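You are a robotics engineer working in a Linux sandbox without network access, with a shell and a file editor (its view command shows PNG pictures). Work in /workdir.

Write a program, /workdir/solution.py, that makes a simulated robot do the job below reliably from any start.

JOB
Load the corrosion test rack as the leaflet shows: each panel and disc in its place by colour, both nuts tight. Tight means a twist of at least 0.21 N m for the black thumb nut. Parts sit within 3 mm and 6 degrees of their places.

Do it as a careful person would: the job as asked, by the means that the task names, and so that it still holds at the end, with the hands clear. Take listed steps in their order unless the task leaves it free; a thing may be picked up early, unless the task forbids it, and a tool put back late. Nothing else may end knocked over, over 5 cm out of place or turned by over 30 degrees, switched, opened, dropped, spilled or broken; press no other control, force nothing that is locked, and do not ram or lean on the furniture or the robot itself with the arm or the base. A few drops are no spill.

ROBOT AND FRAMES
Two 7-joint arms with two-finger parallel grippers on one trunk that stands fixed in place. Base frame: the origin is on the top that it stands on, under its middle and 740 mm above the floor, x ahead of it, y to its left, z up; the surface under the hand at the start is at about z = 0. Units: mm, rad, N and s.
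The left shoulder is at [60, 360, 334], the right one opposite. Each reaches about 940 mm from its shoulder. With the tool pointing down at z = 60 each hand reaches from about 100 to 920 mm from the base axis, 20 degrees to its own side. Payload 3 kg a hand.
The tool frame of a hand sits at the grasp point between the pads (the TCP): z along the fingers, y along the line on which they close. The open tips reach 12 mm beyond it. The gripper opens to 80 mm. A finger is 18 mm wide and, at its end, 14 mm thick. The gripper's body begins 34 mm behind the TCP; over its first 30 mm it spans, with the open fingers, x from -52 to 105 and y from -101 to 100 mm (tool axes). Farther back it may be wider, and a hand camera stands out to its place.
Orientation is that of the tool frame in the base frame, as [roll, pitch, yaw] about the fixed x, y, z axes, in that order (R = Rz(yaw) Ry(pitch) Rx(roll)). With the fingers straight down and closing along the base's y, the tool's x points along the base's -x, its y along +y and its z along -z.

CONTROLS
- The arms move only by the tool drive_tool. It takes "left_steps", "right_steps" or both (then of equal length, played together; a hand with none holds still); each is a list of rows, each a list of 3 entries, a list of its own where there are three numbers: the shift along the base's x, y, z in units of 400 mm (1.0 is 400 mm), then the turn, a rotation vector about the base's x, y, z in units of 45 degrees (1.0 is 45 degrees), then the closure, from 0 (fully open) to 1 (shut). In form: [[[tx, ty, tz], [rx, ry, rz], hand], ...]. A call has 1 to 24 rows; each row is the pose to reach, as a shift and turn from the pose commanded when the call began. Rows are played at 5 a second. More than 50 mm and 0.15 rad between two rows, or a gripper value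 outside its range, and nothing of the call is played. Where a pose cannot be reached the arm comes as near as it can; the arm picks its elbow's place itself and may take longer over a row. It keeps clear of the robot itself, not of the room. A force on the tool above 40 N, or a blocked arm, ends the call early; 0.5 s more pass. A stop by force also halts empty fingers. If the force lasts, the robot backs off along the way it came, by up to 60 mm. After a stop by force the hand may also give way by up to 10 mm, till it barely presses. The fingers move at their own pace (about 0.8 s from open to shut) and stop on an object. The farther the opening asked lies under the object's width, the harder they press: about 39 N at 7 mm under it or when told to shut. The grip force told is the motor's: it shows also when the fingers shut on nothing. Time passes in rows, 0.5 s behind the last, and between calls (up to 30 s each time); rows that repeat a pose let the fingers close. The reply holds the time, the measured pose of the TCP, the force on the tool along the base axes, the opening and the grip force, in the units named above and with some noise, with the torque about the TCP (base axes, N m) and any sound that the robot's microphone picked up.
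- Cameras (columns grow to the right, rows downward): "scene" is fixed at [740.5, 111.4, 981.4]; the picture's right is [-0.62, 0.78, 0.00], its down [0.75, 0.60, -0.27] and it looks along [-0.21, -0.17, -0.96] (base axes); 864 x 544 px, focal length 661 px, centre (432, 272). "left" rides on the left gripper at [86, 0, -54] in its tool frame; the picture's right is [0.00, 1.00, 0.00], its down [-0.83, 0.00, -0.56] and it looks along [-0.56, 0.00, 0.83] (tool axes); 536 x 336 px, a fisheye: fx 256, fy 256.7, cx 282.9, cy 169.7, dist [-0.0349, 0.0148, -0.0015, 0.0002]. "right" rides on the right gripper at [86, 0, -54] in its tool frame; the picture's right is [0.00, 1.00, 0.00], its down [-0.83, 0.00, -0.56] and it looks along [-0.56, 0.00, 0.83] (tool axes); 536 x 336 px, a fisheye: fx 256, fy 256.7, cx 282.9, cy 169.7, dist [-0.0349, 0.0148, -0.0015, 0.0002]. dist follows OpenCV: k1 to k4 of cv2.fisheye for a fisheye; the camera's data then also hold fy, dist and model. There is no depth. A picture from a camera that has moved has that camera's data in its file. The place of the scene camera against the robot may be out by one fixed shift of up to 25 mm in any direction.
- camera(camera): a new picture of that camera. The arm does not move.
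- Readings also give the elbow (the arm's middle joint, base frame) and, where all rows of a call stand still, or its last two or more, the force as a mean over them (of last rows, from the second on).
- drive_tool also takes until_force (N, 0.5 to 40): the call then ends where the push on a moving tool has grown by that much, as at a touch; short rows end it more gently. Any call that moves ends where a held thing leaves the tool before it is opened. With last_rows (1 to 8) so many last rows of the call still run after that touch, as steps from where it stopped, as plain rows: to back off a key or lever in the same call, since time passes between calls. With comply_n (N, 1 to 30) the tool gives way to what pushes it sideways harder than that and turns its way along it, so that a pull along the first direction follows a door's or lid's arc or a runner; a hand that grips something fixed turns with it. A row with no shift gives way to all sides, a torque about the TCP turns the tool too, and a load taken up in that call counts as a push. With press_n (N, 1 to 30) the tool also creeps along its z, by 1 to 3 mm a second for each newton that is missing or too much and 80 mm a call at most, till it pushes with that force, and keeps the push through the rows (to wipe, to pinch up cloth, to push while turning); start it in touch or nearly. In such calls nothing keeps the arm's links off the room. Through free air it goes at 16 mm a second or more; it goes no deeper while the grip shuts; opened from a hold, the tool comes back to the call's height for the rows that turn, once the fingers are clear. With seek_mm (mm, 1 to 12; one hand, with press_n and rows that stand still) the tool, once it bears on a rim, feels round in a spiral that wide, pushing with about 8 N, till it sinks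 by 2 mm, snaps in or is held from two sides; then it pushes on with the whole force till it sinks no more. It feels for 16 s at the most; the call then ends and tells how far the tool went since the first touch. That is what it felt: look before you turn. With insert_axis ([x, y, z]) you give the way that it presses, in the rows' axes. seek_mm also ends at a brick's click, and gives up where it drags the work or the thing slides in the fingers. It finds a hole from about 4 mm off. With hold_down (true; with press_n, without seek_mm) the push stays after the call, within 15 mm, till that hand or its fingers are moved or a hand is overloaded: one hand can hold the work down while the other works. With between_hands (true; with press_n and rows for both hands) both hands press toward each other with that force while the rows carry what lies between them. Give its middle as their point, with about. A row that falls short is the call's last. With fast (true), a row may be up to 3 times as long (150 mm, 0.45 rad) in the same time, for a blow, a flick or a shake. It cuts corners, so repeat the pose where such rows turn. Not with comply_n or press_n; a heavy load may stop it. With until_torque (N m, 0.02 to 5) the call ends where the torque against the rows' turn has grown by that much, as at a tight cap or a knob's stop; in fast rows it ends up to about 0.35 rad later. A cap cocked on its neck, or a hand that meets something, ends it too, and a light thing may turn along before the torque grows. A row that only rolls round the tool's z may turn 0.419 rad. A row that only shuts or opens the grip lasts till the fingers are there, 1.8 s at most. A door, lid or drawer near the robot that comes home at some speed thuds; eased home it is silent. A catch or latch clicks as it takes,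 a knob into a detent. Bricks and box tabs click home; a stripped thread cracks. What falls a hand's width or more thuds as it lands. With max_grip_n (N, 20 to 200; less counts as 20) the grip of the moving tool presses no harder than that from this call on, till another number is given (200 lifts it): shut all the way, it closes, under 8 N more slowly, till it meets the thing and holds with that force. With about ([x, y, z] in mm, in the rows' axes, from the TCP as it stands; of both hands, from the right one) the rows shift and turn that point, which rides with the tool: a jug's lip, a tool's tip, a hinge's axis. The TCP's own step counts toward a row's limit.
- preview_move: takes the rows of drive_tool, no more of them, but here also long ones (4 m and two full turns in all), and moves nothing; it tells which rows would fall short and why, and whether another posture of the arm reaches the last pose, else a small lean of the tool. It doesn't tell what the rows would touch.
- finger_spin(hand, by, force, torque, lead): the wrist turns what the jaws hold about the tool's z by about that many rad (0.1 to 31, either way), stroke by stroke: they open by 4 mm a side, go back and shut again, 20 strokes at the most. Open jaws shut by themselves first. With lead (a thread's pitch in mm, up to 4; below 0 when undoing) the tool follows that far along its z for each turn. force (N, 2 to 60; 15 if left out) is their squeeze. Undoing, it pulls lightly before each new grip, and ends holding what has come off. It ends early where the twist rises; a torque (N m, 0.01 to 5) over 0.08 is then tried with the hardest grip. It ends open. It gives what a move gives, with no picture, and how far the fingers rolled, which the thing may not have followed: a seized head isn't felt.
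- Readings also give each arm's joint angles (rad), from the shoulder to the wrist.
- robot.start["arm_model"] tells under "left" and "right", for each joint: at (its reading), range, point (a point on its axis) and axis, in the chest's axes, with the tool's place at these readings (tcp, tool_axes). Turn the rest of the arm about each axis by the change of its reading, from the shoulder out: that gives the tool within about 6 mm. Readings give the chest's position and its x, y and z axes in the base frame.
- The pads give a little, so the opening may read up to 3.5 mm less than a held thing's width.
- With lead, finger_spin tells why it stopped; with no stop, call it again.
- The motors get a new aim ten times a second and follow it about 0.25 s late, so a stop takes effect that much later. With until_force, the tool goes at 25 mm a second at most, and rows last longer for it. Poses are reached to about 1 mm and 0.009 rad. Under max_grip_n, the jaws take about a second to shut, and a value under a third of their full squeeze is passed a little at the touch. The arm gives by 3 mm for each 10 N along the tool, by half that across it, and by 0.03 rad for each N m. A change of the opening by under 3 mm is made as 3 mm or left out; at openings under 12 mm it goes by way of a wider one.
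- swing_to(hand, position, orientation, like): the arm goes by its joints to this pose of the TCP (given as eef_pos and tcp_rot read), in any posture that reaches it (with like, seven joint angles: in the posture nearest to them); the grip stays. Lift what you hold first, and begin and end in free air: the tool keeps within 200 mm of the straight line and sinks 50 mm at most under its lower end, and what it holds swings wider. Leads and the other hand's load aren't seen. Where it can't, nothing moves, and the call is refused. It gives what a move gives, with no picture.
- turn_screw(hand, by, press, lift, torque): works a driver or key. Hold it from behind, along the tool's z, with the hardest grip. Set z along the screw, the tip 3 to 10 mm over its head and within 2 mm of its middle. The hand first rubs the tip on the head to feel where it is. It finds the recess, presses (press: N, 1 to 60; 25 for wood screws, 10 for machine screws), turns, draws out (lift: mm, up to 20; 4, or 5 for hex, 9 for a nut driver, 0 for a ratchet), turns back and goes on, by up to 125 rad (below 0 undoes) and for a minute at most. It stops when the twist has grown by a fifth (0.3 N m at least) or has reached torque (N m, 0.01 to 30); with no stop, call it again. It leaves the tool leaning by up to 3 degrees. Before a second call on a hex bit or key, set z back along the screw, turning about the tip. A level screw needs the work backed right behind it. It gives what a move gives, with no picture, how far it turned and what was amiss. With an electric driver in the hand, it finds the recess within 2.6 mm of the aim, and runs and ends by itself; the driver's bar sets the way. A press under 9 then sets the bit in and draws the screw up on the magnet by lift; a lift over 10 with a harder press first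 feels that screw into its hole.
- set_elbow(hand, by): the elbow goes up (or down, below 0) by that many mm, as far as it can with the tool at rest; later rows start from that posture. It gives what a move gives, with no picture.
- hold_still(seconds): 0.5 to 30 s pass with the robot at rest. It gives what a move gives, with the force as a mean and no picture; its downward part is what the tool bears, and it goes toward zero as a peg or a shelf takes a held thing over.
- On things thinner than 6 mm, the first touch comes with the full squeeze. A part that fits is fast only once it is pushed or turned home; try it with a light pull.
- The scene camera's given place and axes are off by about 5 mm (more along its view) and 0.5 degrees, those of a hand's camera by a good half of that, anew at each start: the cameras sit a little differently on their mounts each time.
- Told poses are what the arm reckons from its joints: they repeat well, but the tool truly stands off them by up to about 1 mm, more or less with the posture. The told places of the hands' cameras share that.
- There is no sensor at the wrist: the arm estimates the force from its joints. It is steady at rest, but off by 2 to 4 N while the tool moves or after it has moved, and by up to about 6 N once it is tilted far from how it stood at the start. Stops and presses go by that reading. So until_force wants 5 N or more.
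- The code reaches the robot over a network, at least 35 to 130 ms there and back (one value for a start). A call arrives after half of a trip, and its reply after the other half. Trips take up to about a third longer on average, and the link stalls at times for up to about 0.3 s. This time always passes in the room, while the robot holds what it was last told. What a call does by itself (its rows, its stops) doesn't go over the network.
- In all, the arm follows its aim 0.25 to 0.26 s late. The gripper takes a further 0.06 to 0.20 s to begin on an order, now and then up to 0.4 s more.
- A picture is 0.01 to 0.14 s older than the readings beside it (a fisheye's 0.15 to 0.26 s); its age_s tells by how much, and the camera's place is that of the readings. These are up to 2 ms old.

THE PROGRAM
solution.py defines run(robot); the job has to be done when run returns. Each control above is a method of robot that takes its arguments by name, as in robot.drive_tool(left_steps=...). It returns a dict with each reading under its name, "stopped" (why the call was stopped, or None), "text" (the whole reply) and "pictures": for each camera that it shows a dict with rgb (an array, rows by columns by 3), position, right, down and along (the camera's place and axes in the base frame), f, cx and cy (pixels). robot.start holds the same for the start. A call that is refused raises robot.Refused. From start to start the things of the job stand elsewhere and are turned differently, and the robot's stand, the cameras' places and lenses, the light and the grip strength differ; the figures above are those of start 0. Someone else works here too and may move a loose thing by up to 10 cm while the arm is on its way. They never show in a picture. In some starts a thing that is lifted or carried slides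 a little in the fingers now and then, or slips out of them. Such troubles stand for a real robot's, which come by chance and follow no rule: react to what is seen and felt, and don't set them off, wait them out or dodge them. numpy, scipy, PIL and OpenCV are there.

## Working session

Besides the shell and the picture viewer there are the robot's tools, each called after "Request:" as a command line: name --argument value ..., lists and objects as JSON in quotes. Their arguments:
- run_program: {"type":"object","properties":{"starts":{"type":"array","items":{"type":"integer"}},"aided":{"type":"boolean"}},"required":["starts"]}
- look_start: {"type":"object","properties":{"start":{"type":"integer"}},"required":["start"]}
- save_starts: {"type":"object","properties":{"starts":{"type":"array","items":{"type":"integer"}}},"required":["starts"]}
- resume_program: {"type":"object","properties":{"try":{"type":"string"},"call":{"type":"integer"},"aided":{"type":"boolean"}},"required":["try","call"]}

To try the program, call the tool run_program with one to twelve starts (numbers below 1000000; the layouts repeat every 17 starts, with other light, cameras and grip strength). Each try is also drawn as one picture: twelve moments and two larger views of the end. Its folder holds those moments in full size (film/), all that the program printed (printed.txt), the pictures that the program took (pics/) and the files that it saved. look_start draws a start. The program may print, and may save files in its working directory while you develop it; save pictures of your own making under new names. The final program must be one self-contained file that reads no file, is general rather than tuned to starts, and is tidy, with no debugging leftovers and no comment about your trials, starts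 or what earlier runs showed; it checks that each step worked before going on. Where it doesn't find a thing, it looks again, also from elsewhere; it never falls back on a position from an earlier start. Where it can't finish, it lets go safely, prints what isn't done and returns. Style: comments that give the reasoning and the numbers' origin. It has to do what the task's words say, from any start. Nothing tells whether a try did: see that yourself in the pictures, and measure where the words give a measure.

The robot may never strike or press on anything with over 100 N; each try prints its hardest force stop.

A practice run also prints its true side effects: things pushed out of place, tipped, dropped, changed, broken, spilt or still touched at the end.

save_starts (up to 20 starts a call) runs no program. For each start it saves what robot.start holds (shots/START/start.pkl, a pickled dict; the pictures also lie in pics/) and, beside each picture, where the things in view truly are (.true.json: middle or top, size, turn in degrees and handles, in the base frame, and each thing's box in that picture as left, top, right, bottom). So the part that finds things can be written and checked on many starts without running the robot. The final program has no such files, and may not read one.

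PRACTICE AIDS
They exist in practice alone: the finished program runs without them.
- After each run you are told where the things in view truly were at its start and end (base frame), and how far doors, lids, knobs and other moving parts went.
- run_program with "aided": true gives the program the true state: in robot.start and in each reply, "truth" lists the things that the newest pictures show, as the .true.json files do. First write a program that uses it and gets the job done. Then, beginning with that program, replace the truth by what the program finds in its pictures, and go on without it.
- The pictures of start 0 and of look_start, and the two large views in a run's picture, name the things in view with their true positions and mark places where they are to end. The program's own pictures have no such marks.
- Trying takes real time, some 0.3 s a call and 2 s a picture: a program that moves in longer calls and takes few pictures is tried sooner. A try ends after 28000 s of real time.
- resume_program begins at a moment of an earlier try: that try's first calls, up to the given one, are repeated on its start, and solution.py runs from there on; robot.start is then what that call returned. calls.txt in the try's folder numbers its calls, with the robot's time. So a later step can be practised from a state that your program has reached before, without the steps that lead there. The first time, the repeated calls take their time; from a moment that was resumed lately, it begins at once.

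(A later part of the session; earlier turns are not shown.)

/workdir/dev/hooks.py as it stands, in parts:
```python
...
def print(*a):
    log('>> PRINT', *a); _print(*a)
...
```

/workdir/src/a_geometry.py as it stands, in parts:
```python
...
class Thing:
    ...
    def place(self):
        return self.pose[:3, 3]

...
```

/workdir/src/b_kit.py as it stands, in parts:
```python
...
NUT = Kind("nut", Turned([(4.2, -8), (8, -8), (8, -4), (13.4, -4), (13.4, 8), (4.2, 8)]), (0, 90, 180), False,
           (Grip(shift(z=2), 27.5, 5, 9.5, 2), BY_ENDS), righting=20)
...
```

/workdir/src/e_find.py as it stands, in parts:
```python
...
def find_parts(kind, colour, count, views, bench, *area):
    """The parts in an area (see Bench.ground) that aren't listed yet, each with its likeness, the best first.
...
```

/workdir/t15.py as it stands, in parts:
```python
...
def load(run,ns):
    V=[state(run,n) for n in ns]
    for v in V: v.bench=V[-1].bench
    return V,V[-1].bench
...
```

```bash
cd /workdir && cat src/g_plan.py src/f_arm.py
```

```text
# ---------------------------------------------------------------- choosing grasps
# The functions here list tool poses, the best first. What costs time to check is left to Space.

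@dataclass(eq=False)
class Grasp:
    part: Part              # turned so that its frame's top is the end that is gripped
    pose: np.ndarray        # the tool's
    grip: Grip
    opening: float = 0.0    # of the jaws on the way in

    @property
    def held(self):
        return self.part.at(inv(self.pose) @ self.part.pose)

    @property
    def spare(self):
        """By how much the tool may stay behind this pose, and still have enough of the part between the pads."""
        place = inv(self.pose) @ self.part.pose @ self.grip.frame
        return self.grip.shallowest + self.grip.by_the_top * abs(place[2, 2]) - place[2, 3]

    def above(self, height):
        """The tool on its way in or out, which is the steepest one along the pads."""
        closing = self.pose[:3, 1]
        return shift(*(height * unit(Z - closing[2] * closing))) @ self.pose


def lean_of(pose):
    return angle(pose[:3, 2], -Z)


def strain(arm, pose):
    """How awkward a pose is for an arm: a lean of 20 degrees counts like a roll of 90 from the middle."""
    return lean_of(pose) / 20 + (arm.posture(pose)[6] / 90) ** 2


def by_cost(options):
    return [option for option, _ in sorted(options, key=score)]


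def grasps(arms, part):
    """(arm, grasp) for the ways to pinch a part from above, other things being equal with the first of the arms.

    The hand meets the table beyond a lean of about 50 degrees.
    """
    options = []
    askews = np.arange(-90, 91, 7.5) if part.kind.reversible else np.arange(-180, 180, 7.5)
    # The line on which the jaws close may slope as much as the part leans out of its rest.
    steepest = 0.2 + np.sin(np.radians(min(abs(part.tilt - tilt) for tilt in (0, *part.kind.tilts))))
    for n, grip in enumerate(part.kind.grips):
        hands = [grip.frame @ turn(Y, askew) @ DOWN @ shift(z=-grip.deepest) for askew in askews]
        for turned, (askew, hand) in itertools.product(part.turns(), zip(askews, hands)):
            pose = turned.pose @ hand
            slope = abs(pose[2, 1])
            if pose[2, 2] < -np.cos(np.radians(53)) and (slope < steepest or part.kind is PANEL):
                options += [((arm, Grasp(turned, pose, grip)), strain(arm, pose) + abs(askew) / 12 + 15 * slope + 4 * n + 2 * k)
                            for k, arm in enumerate(arms)]
    return by_cost(options)


def placings(arm, held, pose, towards):
    """The tool poses that bring a held part to pose, best those in which the camera looks towards a point."""
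    options = []
    for spin in held.spins():
        at = pose @ spin @ inv(held.pose)
        if lean_of(at) < 66:
            away = angle(-at[:3, 0] * [1, 1, 0], (towards - at[:3, 3]) * [1, 1, 0])
            options.append((at, strain(arm, at) + away / 90))
    return by_cost(options)


def settings(arm, held, spot, steepest):
    """The tool poses that set a held part down over spot, each with the part as it then comes to rest.

    Only rests count that are tilted by less than steepest, the more upright the better.
    """
    kind, options = held.kind, []
    leans = [turn(Y, degrees) for degrees in range(-60, 61, 5)] + [turn(X, degrees) for degrees in (-42, 42)]
    for leaning, rest in itertools.product(leans, rests(kind, held.colour)):
        part = held.at(leaning @ DOWN @ held.pose)
        off = abs(part.tilt - rest.tilt)
        if kind is PANEL:
            off = min(angle(part.pose[:3, 0], Z), angle(part.pose[:3, 0], -Z))
        if rest.steady and rest.tilt < steepest and off <= max(4, kind.righting):
            for yaw in range(0, 360, 15):
                over = shift(*spot) @ turn(Z, yaw)
                pose = over @ shift(*-part.place[:2], -part.rim()[:, 2].min()) @ leaning @ DOWN
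                lying = rest.at(over @ turn(Z, heading(part.axis)) @ rest.pose)
                options.append(((pose, lying), strain(arm, pose) + off / 8 + rest.tilt / 10))
    return by_cost(options)


def meetings(giver, taker, held):
    """The ways to pass a held part on: the giver's pose, and the taker's grasp of it there.

    The hands point at each other and slope down alike, in front of the trunk and above the leaflet's top.
    """
    grip, options = held.kind.grips[0], []
    for turned in held.turns():
        take = turned.pose @ grip.frame @ DOWN @ shift(z=-grip.deepest)
        hands = [HAND.at(take), make_fingers(grip.width + 20).at(take)]
        own = np.vstack([HAND.skin(10), make_fingers(held.kind.grips[-1].width).skin(5)])
        if angle(Z, take[:3, 2]) > 125 or distance(hands, own).min() < 4:
            continue
        ahead, up = unit(Z - take[:3, 2]), -unit(Z + take[:3, 2])
        between = shift(*held.place)
        between[:3, :3] = np.c_[ahead, np.cross(up, ahead), up]
        for x, y, yaw in itertools.product((480, 400, 560), (0, -100, 100), (0, -25, 25)):
            give = shift(x, y, 280) @ turn(Z, heading(taker.shoulder - giver.shoulder) + yaw) @ inv(between)
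            grasp = Grasp(turned.at(give @ turned.pose), give @ take, grip, grip.width + 20)
            options.append(((give, grasp), strain(giver, give) + strain(taker, grasp.pose) + np.hypot(x - 480, y) / 200))
    return by_cost(options)


class Space:
    """What a hand has to keep clear of: the large things as they are, the small ones as points on their skins."""

    def __init__(self, bench, but=None):
        plate, *fittings = bench.rack.solids
        # The sides of the mat and the plate are known to 3 mm only, their tops much better.
        tops = [Thing("top", [Block(2 * solid.half + [6, 6, 0], solid.at)], thing.pose)
                for thing, solid in ((bench.mat, bench.mat.solids[0]), (bench.rack, plate))]
        self.large = [bench.table, bench.fences, *bench.walls, *tops]
        small = [Thing("fittings", fittings, bench.rack.pose), *bench.holders, *bench.parts()]
        self.points = np.vstack([thing.skin(4) for thing in small if thing is not but])
        self.body = HAND.skin(40)

    def fingers_clear(self, pose, opening, margin):
        """The fingers may come as near as 0.7 mm to a top, since that is felt and does no harm."""
        fingers = make_fingers(opening).at(pose)
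        return distance(self.large, fingers.skin(10)).min() > 0.7 and fingers.distance(self.points, 8).min() > margin

    def body_clear(self, pose, margin):
        return (distance(self.large, apply(pose, self.body)).min() > margin
                and HAND.at(pose).distance(self.points, margin + 1).min() > margin)

    def admit(self, grasp, margin, deep):
        """The grasp as deep and with as wide an opening as there is room for; or None."""
        grip = grasp.grip
        spare = grip.shallowest - grip.deepest if deep else grasp.spare
        if self.body_clear(grasp.pose, 3 + 2 * margin) and HAND.distance(grasp.held.rim()).min() > 3:
            for back, play in itertools.product(np.arange(0, spare + 0.1, 0.75), (14, 8)):
                pose = grasp.pose @ shift(z=-back)
                if self.fingers_clear(pose, grip.width + play, margin):
                    return Grasp(grasp.part, pose, grip, grip.width + play)
        return None

    def lowest(self, pose, axis, seat, opening):
        """How far up the axis from pose the hand has to stop on its way to a seat; None if that is too early."""
        for height in np.arange(0, seat.way - seat.least + 0.1, 2.0):
            at = shift(*(height * axis)) @ pose
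            if self.body_clear(at, 4) and self.fingers_clear(at, opening, 0.5):
                return height
        return None


def free_spots(bench, near, but=None):
    """Places on the mat with the most room round them, the nearer the better."""
    P = bench.table_top(20, (-100, -320), (120, 320)).reshape(-1, 3) + MAT_TOP * Z
    things = [thing for thing in [bench.rack, *bench.holders, *bench.parts(), *bench.walls] if thing is not but]
    room = distance(things, P + 12 * Z, within=90)
    spots = []
    for spot in P[np.argsort(np.linalg.norm(P - near, axis=1) / 10 - room + 1e3 * (room < 35))]:
        if all(np.linalg.norm(spot - other) > 60 for other in spots):
            spots.append(spot)
    return spots[:4]


# ---------------------------------------------------------------- the arms

DOWN = np.diag([-1.0, 1, -1, 1])
FULL_GAP = 80.0
WRIST = (0, 0, -210)    # in the tool's frame
STRETCHED = 0.6         # the elbow's angle from which bending it less gains hardly any reach


def tool(place, yaw=0.0, lean=0.0):
    """A tool pose with the fingers down; a lean above 0 lifts the hand's camera."""
    return shift(*place) @ turn(Z, yaw) @ turn(Y, lean) @ DOWN


def steps_between(A, B, mm, rad):
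    twist = twist_to(A, B)
    n = 1 + int(0.999 * max(np.linalg.norm(twist[:3]) / mm, np.linalg.norm(twist[3:]) / rad))
    return [nudge(A, twist * k / n) for k in range(1, n + 1)]


class Arm:
    def __init__(self, robot, side):
        self.robot, self.side = robot, side
        self.note(robot.start)
        self.aim = self.pose
        self.opening = min(self.gap, FULL_GAP)
        self.mount, self.cast = np.eye(4), 0.0      # what the survey finds out about the hand's camera
        self.held = None    # the part between the fingers, in the tool's frame
        self.width = 0.0    # and the jaws' opening on it
        model = robot.start["arm_model"][side]
        chest = shift(*robot.start["chest position"])
        chest[:3, :3] = np.array(robot.start["chest axes"]).T
        self.zero, self.limits = np.array(model["at"]), np.array(model["range"])
        self.pivots, self.axes = apply(chest, model["point"]), unit(model["axis"]) @ chest[:3, :3].T
        self.tool_at_zero = self.pose
        self.shoulder = self.pivots[1]
        self.other_shoulder = self.shoulder * [1, -1, 1]
        self.camera = inv(self.pose) @ View(robot.start["pictures"][side]).told
        # With the tool down, this yaw against the arm's own heading is the middle of the last joint's range.
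        self.mid_roll = 0.0
        self.mid_roll = self.posture(self.pose)[6] + np.degrees(self.limits[6].mean() - self.zero[6]) * self.axes[6, 2]

    def note(self, reply):
        self.reply = reply
        self.pose = shift(*reply[self.side + "_eef_pos"])
        self.pose[:3, :3] = Rotation.from_euler("xyz", reply[self.side + "_tcp_rot"]).as_matrix()
        self.gap = reply[self.side + "_finger_gap"]
        self.joints = np.array(reply[self.side + "_joint angles"])
        self.elbow = np.array(reply[self.side + "_elbow"])
        self.torque = reply[self.side + "_torque"][2]

    @property
    def bulk(self):
        """Points on the hand and on what it holds, in the tool's frame."""
        return BULK if self.held is None else np.vstack([BULK, self.held.rim()])

    def lowest(self, pose):
        return apply(pose, self.bulk)[:, 2].min()

    # ---- reach

    def forward(self, joints):
        """The tool's pose and the Jacobian at these joint angles."""
        T, pivots, axes = np.eye(4), [], []
        turns = Rotation.from_rotvec(self.axes * (joints - self.zero)[:, None]).as_matrix()
        for pivot, axis, R in zip(self.pivots, self.axes, turns):
            pivots.append(apply(T, pivot))
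            axes.append(T[:3, :3] @ axis)
            link = shift(*(pivot - R @ pivot))
            link[:3, :3] = R
            T = T @ link
        T = T @ self.tool_at_zero
        return T, np.vstack([np.cross(axes, T[:3, 3] - np.array(pivots)).T, np.array(axes).T])

    def solve(self, pose):
        """The joint angles for a pose in the plain posture, with the elbow up; None out of reach."""
        joints, scale = self.zero.copy(), np.array([1, 1, 1, 300, 300, 300.0])
        here, there = self.posture(self.tool_at_zero), self.posture(pose)
        joints[6] += np.radians(there[6] - here[6]) * self.axes[6, 2]
        joints[0] += np.radians(self.bearing(there[:3]) - self.bearing(here[:3])) * self.axes[0, 2]
        for _ in range(25):
            T, J = self.forward(joints)
            miss, J = twist_to(T, pose) * scale, J * scale[:, None]
            if np.linalg.norm(miss) < 1.0:
                return joints
            back = J.T @ inv(J @ J.T + 100 * np.eye(6))
            elbow_up = -0.3 * joints * np.eye(7)[2]
            step = back @ (miss - J @ elbow_up) + elbow_up
            joints = joints + step * min(1, 0.5 / np.abs(step).max())
            joints[3] = max(joints[3], STRETCHED)
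        return None

    def room(self, pose):
        """How far (rad) the nearest joint is from its limit at a pose; the elbow also from being stretched."""
        # The robot keeps the wrist this far from its own shoulder, and from the other arm's upright part.
        wrist = apply(pose, WRIST)
        crowded = np.linalg.norm(wrist - self.shoulder) < 285 or np.linalg.norm((wrist - self.other_shoulder)[:2]) < 220
        joints = None if crowded else self.solve(pose)
        if joints is None:
            return -1.0
        return min((joints - self.limits[:, 0]).min(), (self.limits[:, 1] - joints).min(), joints[3] - STRETCHED)

    def bearing(self, place):
        return heading(place - self.shoulder)

    def posture(self, pose):
        """A pose as its place, its lean (a rotation vector) and its roll from the middle of the wrist's range."""
        lean = unit(np.cross(-Z, pose[:3, 2])) * np.radians(angle(-Z, pose[:3, 2]))
        yaw = heading(-Rotation.from_rotvec(-lean).apply(pose[:3, 0]))
        return np.r_[pose[:3, 3], lean, (yaw - self.bearing(pose[:3, 3]) - self.mid_roll + 180) % 360 - 180]

    def course(self, goal, height):
        """Poses from here to goal that keep the hand and what it holds above height on the way.

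        The roll goes the way that the wrist can, and the hand keeps 280 mm from the shoulder,
        about where the folded elbow meets its limit.
        """
        a, b = self.posture(self.aim), self.posture(goal)
        nearest = min(280, *(np.linalg.norm((p[:3] - self.shoulder)[:2]) for p in (a, b)))
        legs = int(np.ceil(np.abs((b - a) / [110, 110, 110, 0.35, 0.35, 0.35, 20]).max() + 1e-6))
        poses = []
        for p in np.linspace(a, b, legs + 1):
            out = p[:2] - self.shoulder[:2]
            p[:2] = self.shoulder[:2] + unit(out) * max(np.linalg.norm(out), nearest)
            pose = nudge(tool(p[:3], p[6] + self.mid_roll + self.bearing(p[:3])), np.r_[0, 0, 0, p[3:6]])
            poses.append(raised(pose, max(0, height - self.lowest(pose))))
        return poses + [goal]

    def reaches(self, poses):
        """Whether the robot itself finds that the hand can go through these poses."""
        reply = self.robot.preview_move(**{self.side + "_steps": self.rows(poses[-24:])})
        return "fall short" not in reply["text"]

    # ---- motion

    def rows(self, poses):
        rows, last = [], np.zeros(3)
        for pose in poses:
            step, rotation = np.split(twist_to(self.aim, pose), 2)
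            # Beyond half a turn the rotation vector has to go on growing instead of jumping round.
            last = min(rotation, rotation - 2 * np.pi * unit(rotation), key=lambda r: np.linalg.norm(r - last))
            rows.append([(step / 400).tolist(), (last / (np.pi / 4)).tolist(), float(1 - self.opening / FULL_GAP)])
        return rows

    def drive(self, poses, **options):
        """Play up to 24 poses as rows, and tell whether the hand was stopped short."""
        self.note(self.robot.drive_tool(**{self.side + "_steps": self.rows(poses)}, **options))
        stopped = bool(self.reply["stopped"]) or "out of reach" in self.reply["text"]
        # Rows count from the commanded pose, which isn't told. The measured one scatters
        # by 1 mm round it, so it corrects the reckoning only a little, unless that is lost.
        off = twist_to(poses[-1], self.pose)
        lost = stopped or np.linalg.norm(off[:3]) > 3 or np.linalg.norm(off[3:]) > 0.03
        self.aim = self.pose if lost else nudge(poses[-1], 0.3 * off)
        return stopped

    def move(self, *poses, pace=40.0, **options):
        """Go straight through the poses, pace mm a row, and rest for a row; tells whether that was stopped."""
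        rows = [row for A, B in zip([self.aim, *poses], poses) for row in steps_between(A, B, pace, 0.13)]
        if len(rows) < 24:
            return self.drive(rows + rows[-1:], **options)
        return self.drive(rows[:23], **options) or self.move(*rows[23:], pace=pace, **options)

    def jaws(self, opening, **options):
        self.opening = float(np.clip(opening, 0, FULL_GAP))
        return self.drive([self.aim], **options)

    def tuck(self):
        """Raise the elbow if it has swung out sideways, where it could meet the furniture."""
        sideways = unit(np.cross(Z, apply(self.pose, WRIST) - self.shoulder))
        if abs((self.elbow - self.shoulder) @ sideways) > 80:
            self.note(self.robot.set_elbow(hand=self.side, by=300))

    @property
    def wound(self):
        """Whether the arm has twisted itself, as it does where the tool comes into line with the forearm."""
        return abs(self.joints[4]) > 1.7 or abs(self.joints[2]) > 1.3

    def swing(self, pose):
        """Go to a pose by the joints and end in the plain posture, if the robot finds a way."""
        with suppress(self.robot.Refused):
            self.note(self.robot.swing_to(hand=self.side, position=pose[:3, 3].tolist(), like=self.solve(pose).tolist(),
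                                          orientation=Rotation.from_matrix(pose[:3, :3]).as_euler("xyz").tolist()))
            self.aim = self.pose

    def look(self):
        """A picture of the hand's camera; the arm has by then crept on, as the camera's place tells."""
        view = View(self.robot.camera(camera=self.side)["pictures"][self.side], self.mount, self.cast)
        self.pose = view.told @ inv(self.camera)
        view.hand = [PALM.at(self.pose), make_fingers(self.gap).at(self.pose)]
        return view
```

```bash
cd /workdir && cat src/e_find.py
```

```text
# ---------------------------------------------------------------- finding things

CELL = 4.0
# A part that is there has a likeness of about 0.5 to 0.8, an empty place one below 0.25.
SURE, SEEN, LIKELY = 0.55, 0.35, 0.2
# The rack's edges have a support of 0.45 to 0.7, less once it is loaded; a rack that has moved one of 0.2.
RACK_SURE, RACK_SEEN = 0.38, 0.3
score = itemgetter(1)


class Bench:
    """What is known to stand on the table."""

    def __init__(self, mat, shoulders):
        self.mat, self.table, self.fences = mat, make_table(), make_fences()
        self.walls = [make_leaflet(), make_robot(shoulders)]
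        self.lay_out(mat.pose)
        self.rack = make_rack().at(mat.pose)
        self.holders = []
        self.loose = []     # parts still to be fitted
        self.fitted = []    # parts on the rack, in its frame

    def lay_out(self, pose):
        """Put the mat at this pose, and with it all that is reckoned from the mat."""
        self.mat.pose = self.table.pose = self.fences.pose = self.walls[0].pose = pose

    def add(self, part):
        """List a loose part, and what it stands in; that may have been listed before."""
        self.loose.insert(0, part)
        for holder in part.holders():
            self.holders = [old for old in self.holders if np.linalg.norm(old.place - holder.place) > 15] + [holder]

    def parts(self):
        return self.loose + [part.at(self.rack.pose @ part.pose) for part in self.fitted]

    def things(self, but=None):
        fixed = [self.table, self.mat, self.rack, *self.walls]
        return fixed + self.holders + [part for part in self.parts() if part is not but]

    def top(self):
        """The height of the tallest thing that the hands pass over."""
        return max([STUD_TOP] + [part.rim()[:, 2].max() for part in self.parts()])

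    def floor(self, P):
        """The height of the top under each point: the table, the mat or the rack's plate."""
        def over(thing, size):
            return (np.abs(apply(inv(thing.pose), P)[..., :2]) < size / 2).all(-1)

        return np.where(over(self.rack, PLATE_SIZE), PLATE_TOP, np.where(over(self.mat, MAT_SIZE), MAT_TOP, 0.0))

    def table_top(self, cell, low=TABLE_LOW, high=TABLE_HIGH):
        """A grid of points on the table between two corners, which are given in the mat's frame."""
        u, v = np.meshgrid(*(np.arange(a, b + 1, cell) for a, b in zip(low, high)))
        return apply(self.mat.pose, np.dstack([u, v, 0 * u]))

    def ground(self, middle=None, radius=2000.0):
        """A grid of points on the tops, and which of them lie in the open within radius of middle."""
        middle = self.within(self.mat.place if middle is None else middle, 0)
        local = apply(inv(self.mat.pose), middle)[:2]
        P = self.table_top(CELL, *np.clip([local - radius - 60, local + radius + 60], TABLE_LOW, TABLE_HIGH))
        P[..., 2] = self.floor(P)
        return P, (np.linalg.norm((P - middle)[..., :2], axis=-1) < radius) & (distance(self.walls, P + 8 * Z) > 4)

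    def within(self, place, margin, low=TABLE_LOW, high=TABLE_HIGH):
        """The nearest place of that height which lies margin inside two corners, given in the mat's frame."""
        local = apply(inv(self.mat.pose), place)
        local[:2] = np.clip(local[:2], np.add(low, margin), np.subtract(high, margin))
        return apply(self.mat.pose, local)

    def cast(self, views):
        """The chroma of the mat, most of which lies bare, in these views of one camera."""
        P = apply(self.mat.pose, list(itertools.product(range(-130, 131, 12), range(-325, 326, 12), [MAT_TOP + 1])))
        return np.median(np.vstack([sample(view.chroma(), view.project(P[view.sees(P, others=[self.rack])]))
                                    for view in views]), axis=0)


def find_mat(views):
    """The mat, to about 20 mm: the rectangle round which the pictures turn from its blue to the wood's brown."""
    cell = 5.0
    xs, ys = np.arange(-200, 1200, cell), np.arange(-900, 900, cell)
    ground = np.stack([*np.meshgrid(xs, ys), np.full((len(ys), len(xs)), MAT_TOP)], -1)
    warming = np.zeros((2, len(ys), len(xs)), np.float32)
    for view in views:
        uv = view.project(ground)
        red, _, blue = np.moveaxis(np.log(sample(view.smooth, uv) + 8), -1, 0)
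        warmth = cv2.GaussianBlur(red - blue, (0, 0), 1.5)
        slope = np.array([cv2.Sobel(warmth, -1, *d, scale=1 / 8) for d in ((1, 0), (0, 1))])
        slope *= cv2.erode(view.inside(uv).astype(np.uint8), np.ones((7, 7)))
        warming += slope / (np.hypot(*slope) + 0.05)
    rim, _ = make_mat().edges(Z, cell)
    outward = np.sign(rim) * (np.abs(rim) > np.r_[MAT_SIZE / 2 - 0.01, np.inf])
    found = []
    for yaw in range(-90, 90, 2):
        cells = np.round(apply(turn(Z, yaw), rim)[:, 1::-1] / cell).astype(int) + 80
        kernels = np.zeros((2, 161, 161), np.float32)
        kernels[:, cells[:, 0], cells[:, 1]] = apply(turn(Z, yaw), outward)[:, :2].T
        score = sum(cv2.filter2D(w, -1, k, borderType=cv2.BORDER_CONSTANT) for w, k in zip(warming, kernels))
        row, column = np.unravel_index(score.argmax(), score.shape)
        found.append((score.max(), xs[column], ys[row], yaw))
    _, x, y, yaw = max(found)
    return make_mat().at(shift(x, y) @ turn(Z, yaw))


def find_flat(thing, views, reach, degrees, others=()):
    """The mat or the rack within reach (mm) and degrees of where it was thought, and how well the views bear it out."""
    tries = [slide(thing.at(thing.pose @ turn(Z, yaw)), views, grid(reach, 3), others, slack=2.5)
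             for yaw in np.arange(-degrees, degrees + 1, 1.5)]
    thing = fit(max(tries, key=score)[0], views, prior(np.eye(4), (5, 5, 0.7), (0.15, 0.15, 2)), others)
    return thing.at(levelled(thing.pose)), agreement(thing, views, others)


def best(options, count=None):
    """Of pairs of an option and its score, the options that score highest."""
    return [option for option, _ in sorted(options, key=score, reverse=True)[:count]]


def best_views(views, place, count=5):
    """The views that show a place most closely."""
    showing = [view for view in views if view.sees(place[None])[0]]
    return sorted(showing, key=lambda view: view.pixel_size(place))[:count]


def likeness(part, views, others):
    """0 to 1: how well the views bear out the part's edges and its colour, whose cover is 0.5 to 0.95 if it is there."""
    return agreement(part, views, others) * np.clip(cover(part, views, np.zeros((1, 3)), others)[1] / 0.4 - 0.25, 0, 1)


def rests(kind, colour):
    """The part in each way that it may stand or lie, over the origin of a top at height 0."""
    if kind.holder:
        yield Part(kind, colour, shift(z=-apply(kind.holder.at, kind.holder.low)[2]), held_up=True)
    for tilt in kind.tilts:
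        part = Part(kind, colour, turn(Y, tilt))
        yield part.at(raised(part.pose, -part.rim()[:, 2].min()))


def patches(part, views, ground, searched, limit):
    """The places in ground (a grid of points) over which the views show most of the part's colour."""
    rim = part.rim()
    tops = ground + np.percentile(rim[:, 2], 65) * Z
    side = 2 * int(np.linalg.norm(rim[:, :2], axis=1).max() / CELL) + 1
    shows, total = np.zeros((2, *searched.shape), np.float32)
    for view in views:
        tint, clear = np.moveaxis(sample(view.tint(part.colour), view.project(tops)), -1, 0)
        area = cv2.boxFilter(tint, -1, (side, side), normalize=False)
        weight = cv2.blur(clear, (side, side)) * (400 / np.linalg.norm(tops - view.eye, axis=-1)) ** 3
        # By their roots, so that what all views show counts for more than what only one does.
        shows += weight * np.sqrt(np.maximum(area, 0))
        total += weight
    # Smoothed, so that of the places which take in a whole patch its middle comes first.
    area = cv2.GaussianBlur((CELL * shows / (total + 0.1)) ** 2, (0, 0), max(1, side / 6)) * searched
    least = 0.1 * cv2.contourArea(cv2.convexHull(rim[:, :2].astype(np.float32)))
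    for _ in range(limit):
        if area.max() < least:
            break
        place = ground[np.unravel_index(area.argmax(), area.shape)]
        area[np.linalg.norm((ground - place)[..., :2], axis=-1) < 1.3 * part.kind.reach] = 0
        yield place


def settle(part, views, others, loose=False):
    """The part fitted to its edges, and its likeness. Unless loose it keeps to its rest's height and tilt."""
    known = prior(np.eye(4), (6, 6, 6), (12, 12, 12)) if loose else prior(np.eye(4), (6, 6, 0.5), (0.7, 0.7, 12))
    others = others + part.holders()
    part = fit(part, views, known, others, reaches=(5, 4, 3, 3, 2, 2, 2, 1.5, 1.5))
    return part, likeness(part, views, others)


def lean(part, views, others, floor):
    """The part as it may lean on something over a top at that height, and its likeness.

    All its attitudes are tried, some 6 mm apart at its ends. Silhouettes sort them, then edges do.
    """
    kind, tries = part.kind, []
    step = min(22.5, np.degrees(6 / np.linalg.norm(kind.rim, axis=1).max()))
    for tilt, yaw, spin in itertools.product(np.arange(step, 90 + step if kind.reversible else 180, step),
                                             np.arange(0, 360, step), (0, 90) if kind is PANEL else (0,)):
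        trial = Part(kind, part.colour, shift(*part.place[:2]) @ turn(Z, yaw) @ turn(Y, tilt) @ turn(Z, spin))
        trial = trial.at(raised(trial.pose, floor - trial.rim()[:, 2].min()))
        tries.append(cover(trial, views, grid(0.6 * kind.reach, 0.2 * kind.reach, (0, 4, 8))))
    tries = [slide(trial, views, grid(2.5, 1.25, (-2, 0, 2)), others, slack=1.3) for trial in best(tries, 60)]
    part, like = max((settle(trial, views, others, loose=True) for trial in best(tries, 10)), key=score)
    # A free pose fits any picture a little better than one at rest. Without a known prop it is hard to believe.
    P = part.skin(3)
    propped = distance(others, P[P[:, 2] > P[:, 2].min() + 5]).min(initial=np.inf) < 2.5
    return part, like - (0.05 if propped else 0.15)


def gaping(tube, views):
    """Above 0 if the views bear out that the tube's top is its open end, below 0 if they show the opposite.

    The bore's edge has a support of about 0.6 on an open end, and next to none on a closed one.
    """
    total = 0.0
    for view, side in itertools.product(views, (1, -1)):
        end = tube.pose @ shift(z=side * TUBE.half)
        if angle(view.eye - end[:3, 3], side * tube.axis) < 70:
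            bore = Thing("bore", [Turned([(0, 0), (12, 0), (0, 0.1)])], end)
            total += side * (agreement(bore, [view]) - 0.3)
    return total


def roughly(rest, place, views):
    """The part in this rest near a place, to about a millimetre, and how well it covers its colour there.

    Silhouettes lead to it from afar; among those that do nearly as well as the best, edges decide.
    """
    reach = rest.kind.reach
    tries = [cover(rest.at(shift(*place) @ turn(Z, yaw) @ rest.pose), views, grid(reach, reach / 6)) for yaw in rest.headings()]
    most = max(map(score, tries))
    tries = [slide(part, views, grid(5, 1.25), slack=1.3) for part, share in tries if share > most - 0.15 > 0]
    return max(tries, key=score)[0] if tries else None, most


def find_parts(kind, colour, count, views, bench, *area):
    """The parts in an area (see Bench.ground) that aren't listed yet, each with its likeness, the best first.

    It is count of them that are expected. Only if fewer are sure, it tries such that lean on something.
    """
    ground, searched = bench.ground(*area)
    searched &= distance(bench.parts(), ground + 8 * Z) > 4
    things, likes, covers = bench.things(), {}, {}

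    def consider(part, like):
        # It can't lie inside another thing. Lifted off what it rests on, it is at most off by a millimetre.
        gaps = distance([thing for thing in things if thing.name != "holder" or not part.held_up], part.skin(3) + 1.5 * Z)
        if gaps.min() > -4 and (gaps < -0.8).mean() < 0.1 and apart([*bench.parts(), part])[-1] is part:
            likes[part] = like

    for rest in rests(kind, colour):
        if kind.reversible and rest.tilt > 1 and not area and len(ranked(likes, SURE)) >= count:
            break
        rough = {}
        for place in patches(rest, views, ground, searched & ((ground[..., 2] == MAT_TOP) | (not rest.held_up)), 4 * count + 16):
            near = best_views(views, place + rest.place)
            part, share = roughly(rest, place, near) if len(near) > 1 else (None, 0)
            if part:
                covers[part] = share
                rough[part] = likeness(part, near, things)
        for part in ranked(rough, 0.05)[:count + 4]:
            # Beside the edge of the mat or the plate it may stand on either top.
            for floor in [MAT_TOP] if rest.held_up else np.unique(bench.floor(part.place + grid(6, 6))):
                start = part.at(raised(part.pose, floor + rest.place[2] - part.place[2]))
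                consider(*settle(start, best_views(views, part.place), things))
    # From close by, a part that leans by 35 degrees can still look surely upright.
    sure = [part for part in ranked(likes, SURE) if part.held_up or not area or likes[part] > SURE + 0.1]
    if len(sure) < count:
        for part in apart(sure + ranked(likes, SEEN) + ranked(covers, 0.25))[len(sure):count + 1]:
            consider(*lean(part, best_views(views, part.place), things, bench.floor(part.rim()).min()))
    return [(part, likes[part]) for part in ranked(likes, LIKELY)]


def ranked(scores, least):
    """The parts that score above least, the best first, one for each place."""
    return apart(sorted((part for part in scores if scores[part] > least), key=scores.get, reverse=True))


def apart(parts):
    """The parts without those that lie at the place of an earlier one."""
    kept = []
    for part in parts:
        if all(np.linalg.norm(part.place - other.place) > 1.8 * min(part.kind.solid.high[1], other.kind.solid.high[1])
               for other in kept if other.colour == part.colour):
            kept.append(part)
    return kept
```

```bash
cd /workdir && cat tp.py t17.py b1.py dev/*.py build.sh
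```

```text
# offline planner test on the true layouts
from tools import *
import sys,time,glob,types
g=src(); globals().update(g)
def world(s):
    st=load(s); rb=types.SimpleNamespace(start=st); job=Job.__new__(Job); job.robot=rb; job.arms=[Arm(rb,k) for k in PARKS]
    M=matpose(g,s); b=job.bench=Bench(make_mat().at(M),[a.shoulder for a in job.arms]); b.rack=b.rack.at(M@shift(-39.7,1)); job.todo=list(leaflet_steps()); job.done=[]; job.shunned=[]; job.denied=[]; job.parked=set(); d={}
    for f in glob.glob(f'shots/{s}/pics/*.true.json'):
        for t in json.load(open(f))['things']: d[(t['name'],tuple(np.round(t['centre'])))]=t
    for t in d.values():
        w=t['name'].split(); kind={'disc':DISC,'spacer':SPACER,'panel':PANEL}[w[-1]]; col='white' if kind is SPACER else w[0]
        T=shift(*t['centre'])
        if kind is PANEL: T=T@turn(Z,t['yaw']-90)
        if kind is SPACER and t.get('tilt',0)>45: T=T@turn(Z,t['yaw']+90)@turn(Y,90)
        b.add(Part(kind,col,T,kind is not SPACER))
    return job
def tag(p,r,t): return f'{p.kind.name[:2]}:'+('NONE' if r is None else f'{r[0].side[0]}{lean_of(r[1].pose):.0f}'+('' if r[2] is None else f'S{r[2]:.0f}'))+(f'({t:.0f}s)' if t>2 else '')
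if __name__=='__main__':
  for s in map(int,sys.argv[1:]):
    job=world(s); b=job.bench; out=[]
    M=b.mat.pose
    b.loose+=[Part(NUT,'black',M@shift(140,0,16)),Part(NUT,'black',M@shift(140,60,16)),Part(TUBE,'white',M@shift(120,430,15)@turn(Z,s*67)@turn(Y,90)),Part(FUNNEL,'orange',M@shift(70,201,47))]
    for seat in job.todo:
        c=[p for p in b.loose if (p.kind,p.colour)==(seat.part.kind,seat.part.colour)]
        if c:
            p=min(c,key=lambda p:p.tilt>20); t=time.time(); r=next(job.plans(p,seat),None); t=time.time()-t
            out.append(tag(p,r,t))
            b.loose.remove(p)
        b.fitted.append(seat.part)
    print(s,' '.join(out),flush=True)
from t16 import *
ims=[]
for ns in ([511,514],[502,511,514]):
    V,b=load('023_start101',ns)
    p,like=find_parts(NUT,'black',1,V,b,np.array([613.,56,8]),20)[0]
    r=lean2(p,V,b.things(),0.0); q=r[0][0]
    print(like,p.tilt,*[f'{l:.2f}/t{x.tilt:.0f}/{x.place.round()}' for x,l in r[:8]])
    for x in (p,q): print([(round(agreement(x,[v],b.things()),2), round(cover(x,[v],np.zeros((1,3)),b.things())[1],2)) for v in V], cover(x,V,np.zeros((1,3)),b.things())[1])
for x in (p,q):
  for v in V:
    im=overlay(v,[x],sc=4); c=(np.array(v.rgb.shape[1::-1])-v.project(x.place))*4; ims.append(cv2.getRectSubPix(im,(330,330),(float(c[0]),float(c[1]))))
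montage(ims,'m.png',3,1)
from bm import *
from collections import Counter
runs=[RUNS[int(a)] for a in sys.argv[1:]]
for run in runs:
    s,vs,b=survey(run); T=true_parts(s); t0=time.time(); out=[]
    need=Counter((q.part.kind,q.part.colour) for q in leaflet_steps()); need[CUP,'white']=1
    for kind,colour in sorted(need,key=lambda k:(k[1] in('white','steel','black'),-k[0].half)):
        n=need[kind,colour]; r=find_parts(kind,colour,n,vs,b); txt=[]
        for i,(p,l) in enumerate(r):
            tr=[q for q in T if q.kind is kind and q.colour==colour]
            e=min([np.linalg.norm(q.place-p.place) for q in tr]) if tr else -1
            if i<n or l>0.3: txt.append(('|' if i==n else '')+f'{l:.2f}'+(f'({e:.0f})' if e>2.5 else '')+(f't{p.tilt:.0f}' if p.tilt>3 else '')+('!H' if kind.holder and not p.held_up else ''))
            if i<n: (b.holders.append(p) if kind is CUP else b.add(p))
        out.append(f'{colour[:2]}{kind.name[0]}:'+','.join(txt)+(' MISSING' if len(r)<n else ''))
    print(run,f'{time.time()-t0:.0f}s',' '.join(out),flush=True)


import traceback
def _wrap(owner, name, after):
    f = getattr(owner, name) if not isinstance(owner, dict) else owner[name]
    def g(*a, **k):
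        t = time.process_time()
        try: r = f(*a, **k)
        except (Mishap, Hopeless) as e:
            log(f'>> {name} raised {e}'); raise
        try: after(r, time.process_time() - t, *a, **k)
        except Exception: log(traceback.format_exc())
        return r
    if isinstance(owner, dict): owner[name] = g
    else: setattr(owner, name, g)
def _p(p): return None if p is None else f'{p.name} {fmt(p.pose)}' + (' H' if getattr(p, 'held_up', 0) else '')
def _th(job, arm):
    T = [t for t in (job.robot.truth or []) if arm.held.kind.name in t['name']]
    c = apply(arm.pose, arm.held.place)
    if not T: return ''
    t = min(T, key=lambda t: np.linalg.norm(np.array(t['centre']) - c))
    return f"TRUE held {apply(inv(arm.pose), t['centre']).round(1)} tilt {t.get('tilt')}" if np.linalg.norm(np.array(t['centre']) - c) < 20 else ''
_G = globals(); _last = {}
def _keep(key):
    def f(r, *a, **k): _last.setdefault(key, []).append(r); del _last[key][:-4]
    return f
_wrap(_G, 'likeness', _keep('like')); _wrap(_G, 'agreement', _keep('agree'))
_L = lambda k, n: ' '.join(f'{x:.2f}' for x in _last.get(k, [])[-n:])
_wrap(_G, 'find_parts', lambda r, t, kind, colour, *a, **k: log(f'>> find {colour} {kind.name} {t:.0f}s', '; '.join(f'{l:.2f} {p.place.round().astype(int).tolist()} t{p.tilt:.0f}' + 'H' * p.held_up for p, l in r if l > 0.3 or p is r[0][0])))
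_wrap(_G, 'find_flat', lambda r, t, *a, **k: log(f'>> flat {t:.0f}s', _p(r[0]), round(r[1], 2)))
_wrap(_G, 'calibrate', lambda r, t, *a, **k: log('>> mount', ftw(twist_to(np.eye(4), r[0])), _p(r[1])))
_wrap(Job, 'inspect', lambda r, t, job, part, *a: log('>> inspect', _p(part), '->', _p(r)))
_wrap(Job, 'pick', lambda r, t, job, part, seat: log(f'>> NO PLAN {t:.0f}s', _p(part)) if r is None else log(f'>> PICKED {t:.0f}s', _p(part), r[0].side, 'stage', r[1], 'held', fmt(r[0].held.pose)))
_wrap(Job, 'sight', lambda r, t, job, arm: log('>> sight', fmt(arm.held.pose), 'agree', _L('agree', 3), r, _p(job.bench.rack), _th(job, arm)))
_wrap(Job, 'standing', lambda r, t, job, seat, views: views and log('>> SEATED', seat.name, len(views), ftw(twist_to(job.bench.rack.pose @ seat.settled.pose, r[0].pose)), _L('like', 2), r[2]))
_wrap(Job, 'recognise', lambda r, t, job, part, views, listed: log('>> recognise', _p(part), '->', fmt(r.pose), _L('like', 1)))
_wrap(Job, 'lower', lambda r, t, job, arm, seat, *a: log('>> LOWER', seat.name, r))
_wrap(Job, 'hand_over', lambda r, t, job, arm: log('>> HANDED', r.side, fmt(r.held.pose)))
_wrap(Job, 'wrench', lambda r, t, job, arm, *a: log('>> twist', round(r, 2)))
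_wrap(_G, 'lean', lambda r, t, *a: log(f'>> lean {t:.0f}s', _p(r[0]), round(r[1], 2)))
_wrap(_G, 'gaping', lambda r, t, *a: log('>> gaping', round(r, 2), _L('agree', 2)))
_wrap(Job, 'set_down', lambda r, t, job, arm, *s: log('>> SET DOWN', _p(job.bench.loose[0])))
_look = Job.look
def _look2(job, arm):
    v = _look(job, arm); b = job.bench
    pickle.dump(dict(mount=arm.mount, cast=arm.cast, holders=[(h.name, h.pose) for h in b.holders], tool=arm.pose, gap=arm.gap, mat=b.mat.pose, rack=b.rack.pose, held=None if arm.held is None else (arm.held.kind.name, arm.held.colour, arm.held.pose),
                     loose=[(p.kind.name, p.colour, p.pose, p.held_up) for p in b.loose], fitted=[(p.kind.name, p.colour, p.pose) for p in b.fitted]), open(f's{job.robot.n:03d}.pkl', 'wb'))
    return v
Job.look = _look2
_print = print
def print(*a):
    log('>> PRINT', *a); _print(*a)
_run = run
def run(robot):
    try: _run(Spy(robot))
    except Exception:
        log(traceback.format_exc()); _print(traceback.format_exc()[-700:])


import pickle, time, os
_LOG = open('log.txt', 'w', buffering=1) if os.path.basename(os.getcwd()) != 'workdir' else None
def log(*a):
    _LOG.write(" ".join(map(str, a)) + "\n") if _LOG else None
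class Spy:
    def __init__(s, robot):
        s._r = robot; s.start = robot.start; s.Refused = robot.Refused; s.n = 0; s.gaps = {}; s.truth = robot.start.get('truth'); s.t = 0
    def __getattr__(s, name):
        f = getattr(s._r, name)
        def call(**kw):
            s.n += 1
            try: r = f(**kw)
            except s.Refused as e:
                log(f'#{s.n} {name} REFUSED', e); raise
            if r.get('truth'): s.truth = r['truth']
            s.t = r.get('t', s.t)
            if name == 'camera':
                p = dict(r['pictures'][kw['camera']]); p['truth'] = r.get('truth'); p['gap'] = getattr(s, 'gaps', {}).get(kw['camera']); p['side'] = kw['camera']
                p['jpg'] = cv2.imencode('.png', p.pop('rgb'))[1]
                pickle.dump(p, open(f'p{s.n:03d}.pkl', 'wb')); log(f'#{s.n} camera {kw["camera"]}')
                return r
            if 'left_finger_gap' in r: s.gaps = {k: r[k + '_finger_gap'] for k in ('left', 'right')}
            h = kw.get('hand') or ('left' if 'left_steps' in kw else 'right')
            o = ' '.join(f'{k}={np.round(v, 2).tolist() if not isinstance(v, (str, bool)) else v}' for k, v in kw.items() if not k.endswith('_steps') and k != 'hand')
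            if h + '_eef_pos' in r:
                extra = {k: v for k, v in r.items() if (not k.startswith(('left', 'right', 'chest', 'stop')) and k not in ('t', 'text', 'pictures', 'truth', 'stopped'))}
                why = (r["stopped"] or "").split("; the commanded")[0].replace('the force on the tool changed by as much as was asked', 'TOUCH').replace(f' ({h} hand)', '')
                log(f'#{s.n} t{r["t"]:.0f} {name[:5]} {h[0]} n{len(kw.get(h + "_steps", []))} {o} p{r[h + "_eef_pos"]} F{r[h + "_contact_force"]} T{r[h + "_torque"][2]} q{[round(x, 1) for x in r[h + "_joint angles"]]} gap{r[h + "_finger_gap"]}/{r[h + "_gripper_force"]:.0f} {why} {extra or ""}')
            elif 'fall short' in r['text']: log(f'#{s.n} {name} {r["text"][:160]}')
            return r
        return call
def fmt(T):
    return f'[{T[0,3]:.1f} {T[1,3]:.1f} {T[2,3]:.1f}] z[{T[0,2]:.2f} {T[1,2]:.2f} {T[2,2]:.2f}] h{heading(T[:3,0]):.1f}'
def ftw(t): return f'{t[:3].round(2)} {np.degrees(t[3:]).round(2)}'


def restore(robot, run_name, n, hold=True):
    """a Job in the state that the picture call n (or the last before it) of an earlier run had"""
    import glob
    d = f'/workdir/runs/{run_name}'
    N = sorted(int(f.split('/s')[-1][:-4]) for f in glob.glob(d + '/s*.pkl'))
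    KINDS = {k.name: k for k in (PANEL, DISC, SPACER, NUT, TUBE, FUNNEL, CUP)}
    job = Job.__new__(Job); job.robot = robot
    pics = robot.start.get('pictures') or {}
    for side in PARKS:
        if side not in pics: pics[side] = robot.camera(camera=side)['pictures'][side]
    robot.start['pictures'] = pics
    job.arms = [Arm(robot, side) for side in PARKS]
    import os
    for k in N:
        if k > n: break
        s = pickle.load(open(f'{d}/s{k:03d}.pkl', 'rb')); side = pickle.load(open(f'{d}/p{k:03d}.pkl', 'rb'))['side']
        arm = job.arms[side == 'left']; arm.mount, arm.cast = s['mount'], s['cast']
    b = job.bench = Bench(make_mat().at(s['mat']), [a.shoulder for a in job.arms]); b.rack = b.rack.at(s['rack'])
    b.loose = [Part(KINDS[k], c, T, h) for k, c, T, h in s['loose']]
    for name, T in s['holders']:
        if name == 'holder': b.holders.append(Thing('holder', [(PANEL if T[2, 3] > 30 else DISC).holder], T))
        else: b.holders.append(Part(CUP, 'white', T))
    job.todo = list(leaflet_steps()); k = len(s['fitted']); job.done, job.todo = job.todo[:k], job.todo[k:]; b.fitted = [x.settled for x in job.done]
    job.parked, job.shunned, job.denied, job.confirmed = set(), [], [], None
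    if s['held'] and hold:
        arm.held = Part(KINDS[s['held'][0]], s['held'][1], s['held'][2]); arm.width = arm.gap; arm.opening = 0.0
    return job
def advance(job):
    job.done.append(job.todo.pop(0)); job.bench.fitted.append(job.done[-1].settled)
def run(robot):
    try: experiment(Spy(robot))
    except Exception:
        log(traceback.format_exc()); _print(traceback.format_exc()[-700:])
#!/bin/bash
# usage: build.sh [extra files]
cd /workdir; cat src/*.py "$@" > solution.py; python3 -m py_compile solution.py
```

```bash
cd /workdir && sed -n 1,14p t16.py; (time python3 tp.py 0 1 5 7 12 13 16) 2>&1 | tail -12; cat > t18.py <<'E'
from t16 import *
import time
for ns in ([511,514],[502,511,514]):
    V,b=load('023_start101',ns); t=time.time()
    r=find_parts(NUT,'black',1,V,b,np.array([613.,56,8]),20)
    print([(round(l,2),round(p.tilt),p.place.round()) for p,l in r], time.time()-t)
E
python3 t18.py
```

```text
from t15 import *
def lean2(part, views, others, floors):
    kind = part.kind
    step = min(22.5, np.degrees(6 / np.linalg.norm(kind.rim, axis=1).max()))
    tries = []
    for tilt, yaw, spin in itertools.product(np.arange(step, 91 if kind.reversible else 180, step), np.arange(0, 360, step), (0, 90) if kind is PANEL else (0,)):
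        trial = Part(kind, part.colour, shift(*part.place[:2]) @ turn(Z, yaw) @ turn(Y, tilt) @ turn(Z, spin))
        trial = trial.at(raised(trial.pose, floors - trial.rim()[:, 2].min()))
        tries.append(cover(trial, views, grid(kind.reach * 0.6, kind.reach * 0.2, (0, 4, 8)), others))
    best = by_cost([(p, -s) for p, s in tries])[:14]
    return sorted((settle(slide(p, views, grid(2.5, 1.25, (-2, 0, 2)), others, slack=1.3)[0], views, others, loose=True) for p in best), key=score, reverse=True)
if __name__=='__main__':
  ims=[]
  for run,ns,colour,kind,place in insp():
0 pa:l0 pa:l0 pa:l0 pa:l0 di:r0 di:r0 sp:r0 sp:r0 di:r0 di:r0 sp:r0 sp:r0 di:r0 di:r0 sp:r0 sp:r37S80 nu:l0 nu:l0 tu:l37S80 fu:l0
1 pa:r0 pa:r0 pa:r0 pa:r8 di:r0 di:r0 sp:r0 sp:r0 di:r0 di:r0 sp:r0 sp:r0 di:r0 di:r0 sp:r0 sp:r0 nu:l0 nu:l0 tu:NONE fu:l8
5 pa:r0 pa:r0 pa:r0 pa:r8 di:r0 di:r0 sp:r0 sp:r0 di:r0 di:r0 sp:l0 sp:r0 di:r0 di:r0 sp:l8 sp:r0 nu:l0 nu:l0 tu:l45S80 fu:l8
7 pa:r0 pa:r0 pa:r0 pa:r8 di:r0 di:r0 sp:r0 sp:r0 di:r0 di:r0 sp:r0 sp:r0 di:r0 di:r0 sp:r0 sp:l22S80 nu:l0 nu:l0 tu:NONE fu:l8
12 pa:r0 pa:r0 pa:r0 pa:r8 di:r0 di:r0 sp:r0 sp:r0 di:r0 di:r0 sp:r0 sp:r0 di:r0 di:r0 sp:r0 sp:r0 nu:l0 nu:l0 tu:NONE fu:l8
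13 pa:l0 pa:l0 pa:l0 pa:l0 di:r0 di:r0 sp:r0 sp:r0 di:r0 di:r0 sp:r0 sp:r0 di:r0 di:r0 sp:r0 sp:r8 nu:l0 nu:l0 tu:l22S80 fu:l0
16 pa:r8 pa:l0 pa:r0 pa:r0 di:r0 di:r0 sp:r0 sp:r0 di:r0 di:r0 sp:r0 sp:r0 di:r0 di:r0 sp:r0 sp:NONE nu:l0 nu:l0 tu:l37S80 fu:l0

real	0m17.708s
user	0m17.853s
sys	0m0.032s
[(np.float64(0.67), 40, array([613.,  56.,  12.]))] 1.917452096939087
[(np.float64(0.65), 41, array([613.,  55.,  12.]))] 2.8145360946655273
```

```bash
cd /workdir && cat bm.py | head -30; time python3 b1.py 0 3 6
```

```text
# benchmark data: survey pictures of earlier runs with calibrated mounts + truth
from tools import *
import glob, os, sys, time
g=src(); globals().update(g)
KINDS={k.name:k for k in (PANEL,DISC,SPACER,NUT,TUBE,FUNNEL,CUP)}
SH=[np.array((60,360,334)),np.array((60,-360,334))]
def survey(run, upto=None):
    s=int(run.split('start')[1])
    if run.startswith('009'):
        vs=views_of(g,run); mo=pk('mounts9.pkl')[s]
        b=Bench(make_mat().at(matpose(g,s)),SH); b.rack=b.rack.at(matpose(g,s)@shift(-39.7,1))
    else:
        N=sorted(int(f.split('/p')[-1][:-4]) for f in glob.glob(f'runs/{run}/p*.pkl')); vs=[]; mo={}
        L=open(f'runs/{run}/log.txt').read().split('\n'); k=next((i for i,l in enumerate(L) if l.startswith('>> find')),len(L))
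        last=max(int(l[1:].split()[0]) for l in L[:k] if l.startswith('#'))
        for n in N:
            if not os.path.exists(f'runs/{run}/s{n:03d}.pkl'): continue
            st=pk(f'runs/{run}/s{n:03d}.pkl'); p=pk(f'runs/{run}/p{n:03d}.pkl'); mo[p['side']]=st['mount']
            if n<=(upto or last):
                p=pic(f'runs/{run}/p{n:03d}.pkl'); v=View(p); v.side=p['side']; v.n=n; v.hand=[PALM.at(st['tool']),make_fingers(st['gap']).at(st['tool'])]; vs.append(v)
        if os.path.exists(f'runs/{run}/mounts.pkl'): mo=pk(f'runs/{run}/mounts.pkl')
        b=Bench(make_mat().at(matpose(g,s)),SH); b.rack=b.rack.at(matpose(g,s)@shift(-39.7,1))
    for v in vs: v.pose=v.told@mo[v.side]; v.bench=b
    return s,vs,b
def true_parts(s):
    out=[]
    for t in truth(s%17):
        n=t['name'].split(); kind=KINDS[n[-1]]; c='white' if kind is SPACER else n[0]; T=shift(*t['centre'])
        if kind is PANEL: T=T@turn(Z,t['yaw']-90)
        if kind is SPACER and t.get('tilt',0)>45: T=T@turn(Z,t['yaw']+90)@turn(Y,90)
009_start35 104s rep:0.71 blp:0.69 grp:0.69 orf:0.68 cod:0.75,0.72 brd:0.77,0.72 wht:0.59 whp:0.54 whc: MISSING whs:0.69,0.64,0.64,0.62,0.62,0.55 bln:0.76,0.71,|0.39t90,0.38t90,0.32t90,0.30t90 std:0.80,0.78
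009_start38 82s rep:0.68 blp:0.66 grp:0.59 orf:0.70 cod:0.74,0.72 brd:0.77,0.76 wht:0.54 whp:0.56 whc:0.68 whs:0.69,0.63,0.60,0.59,0.58,0.56 bln:0.79,0.75,|0.43t90,0.35t90,0.33t90,0.33t90 std:0.78,0.76
009_start41 101s rep:0.65 blp:0.65 grp:0.67 orf:0.68 cod:0.73,0.70 brd:0.78,0.72 wht:0.58,|0.31t90 whp:0.54 whc:0.63 whs:0.66,0.61,0.59,0.57,0.56,0.48 bln:0.78,0.75,|0.41t90,0.36t90 std:0.77,0.75
real	4m48.451s
user	4m48.301s
sys	0m0.304s
```

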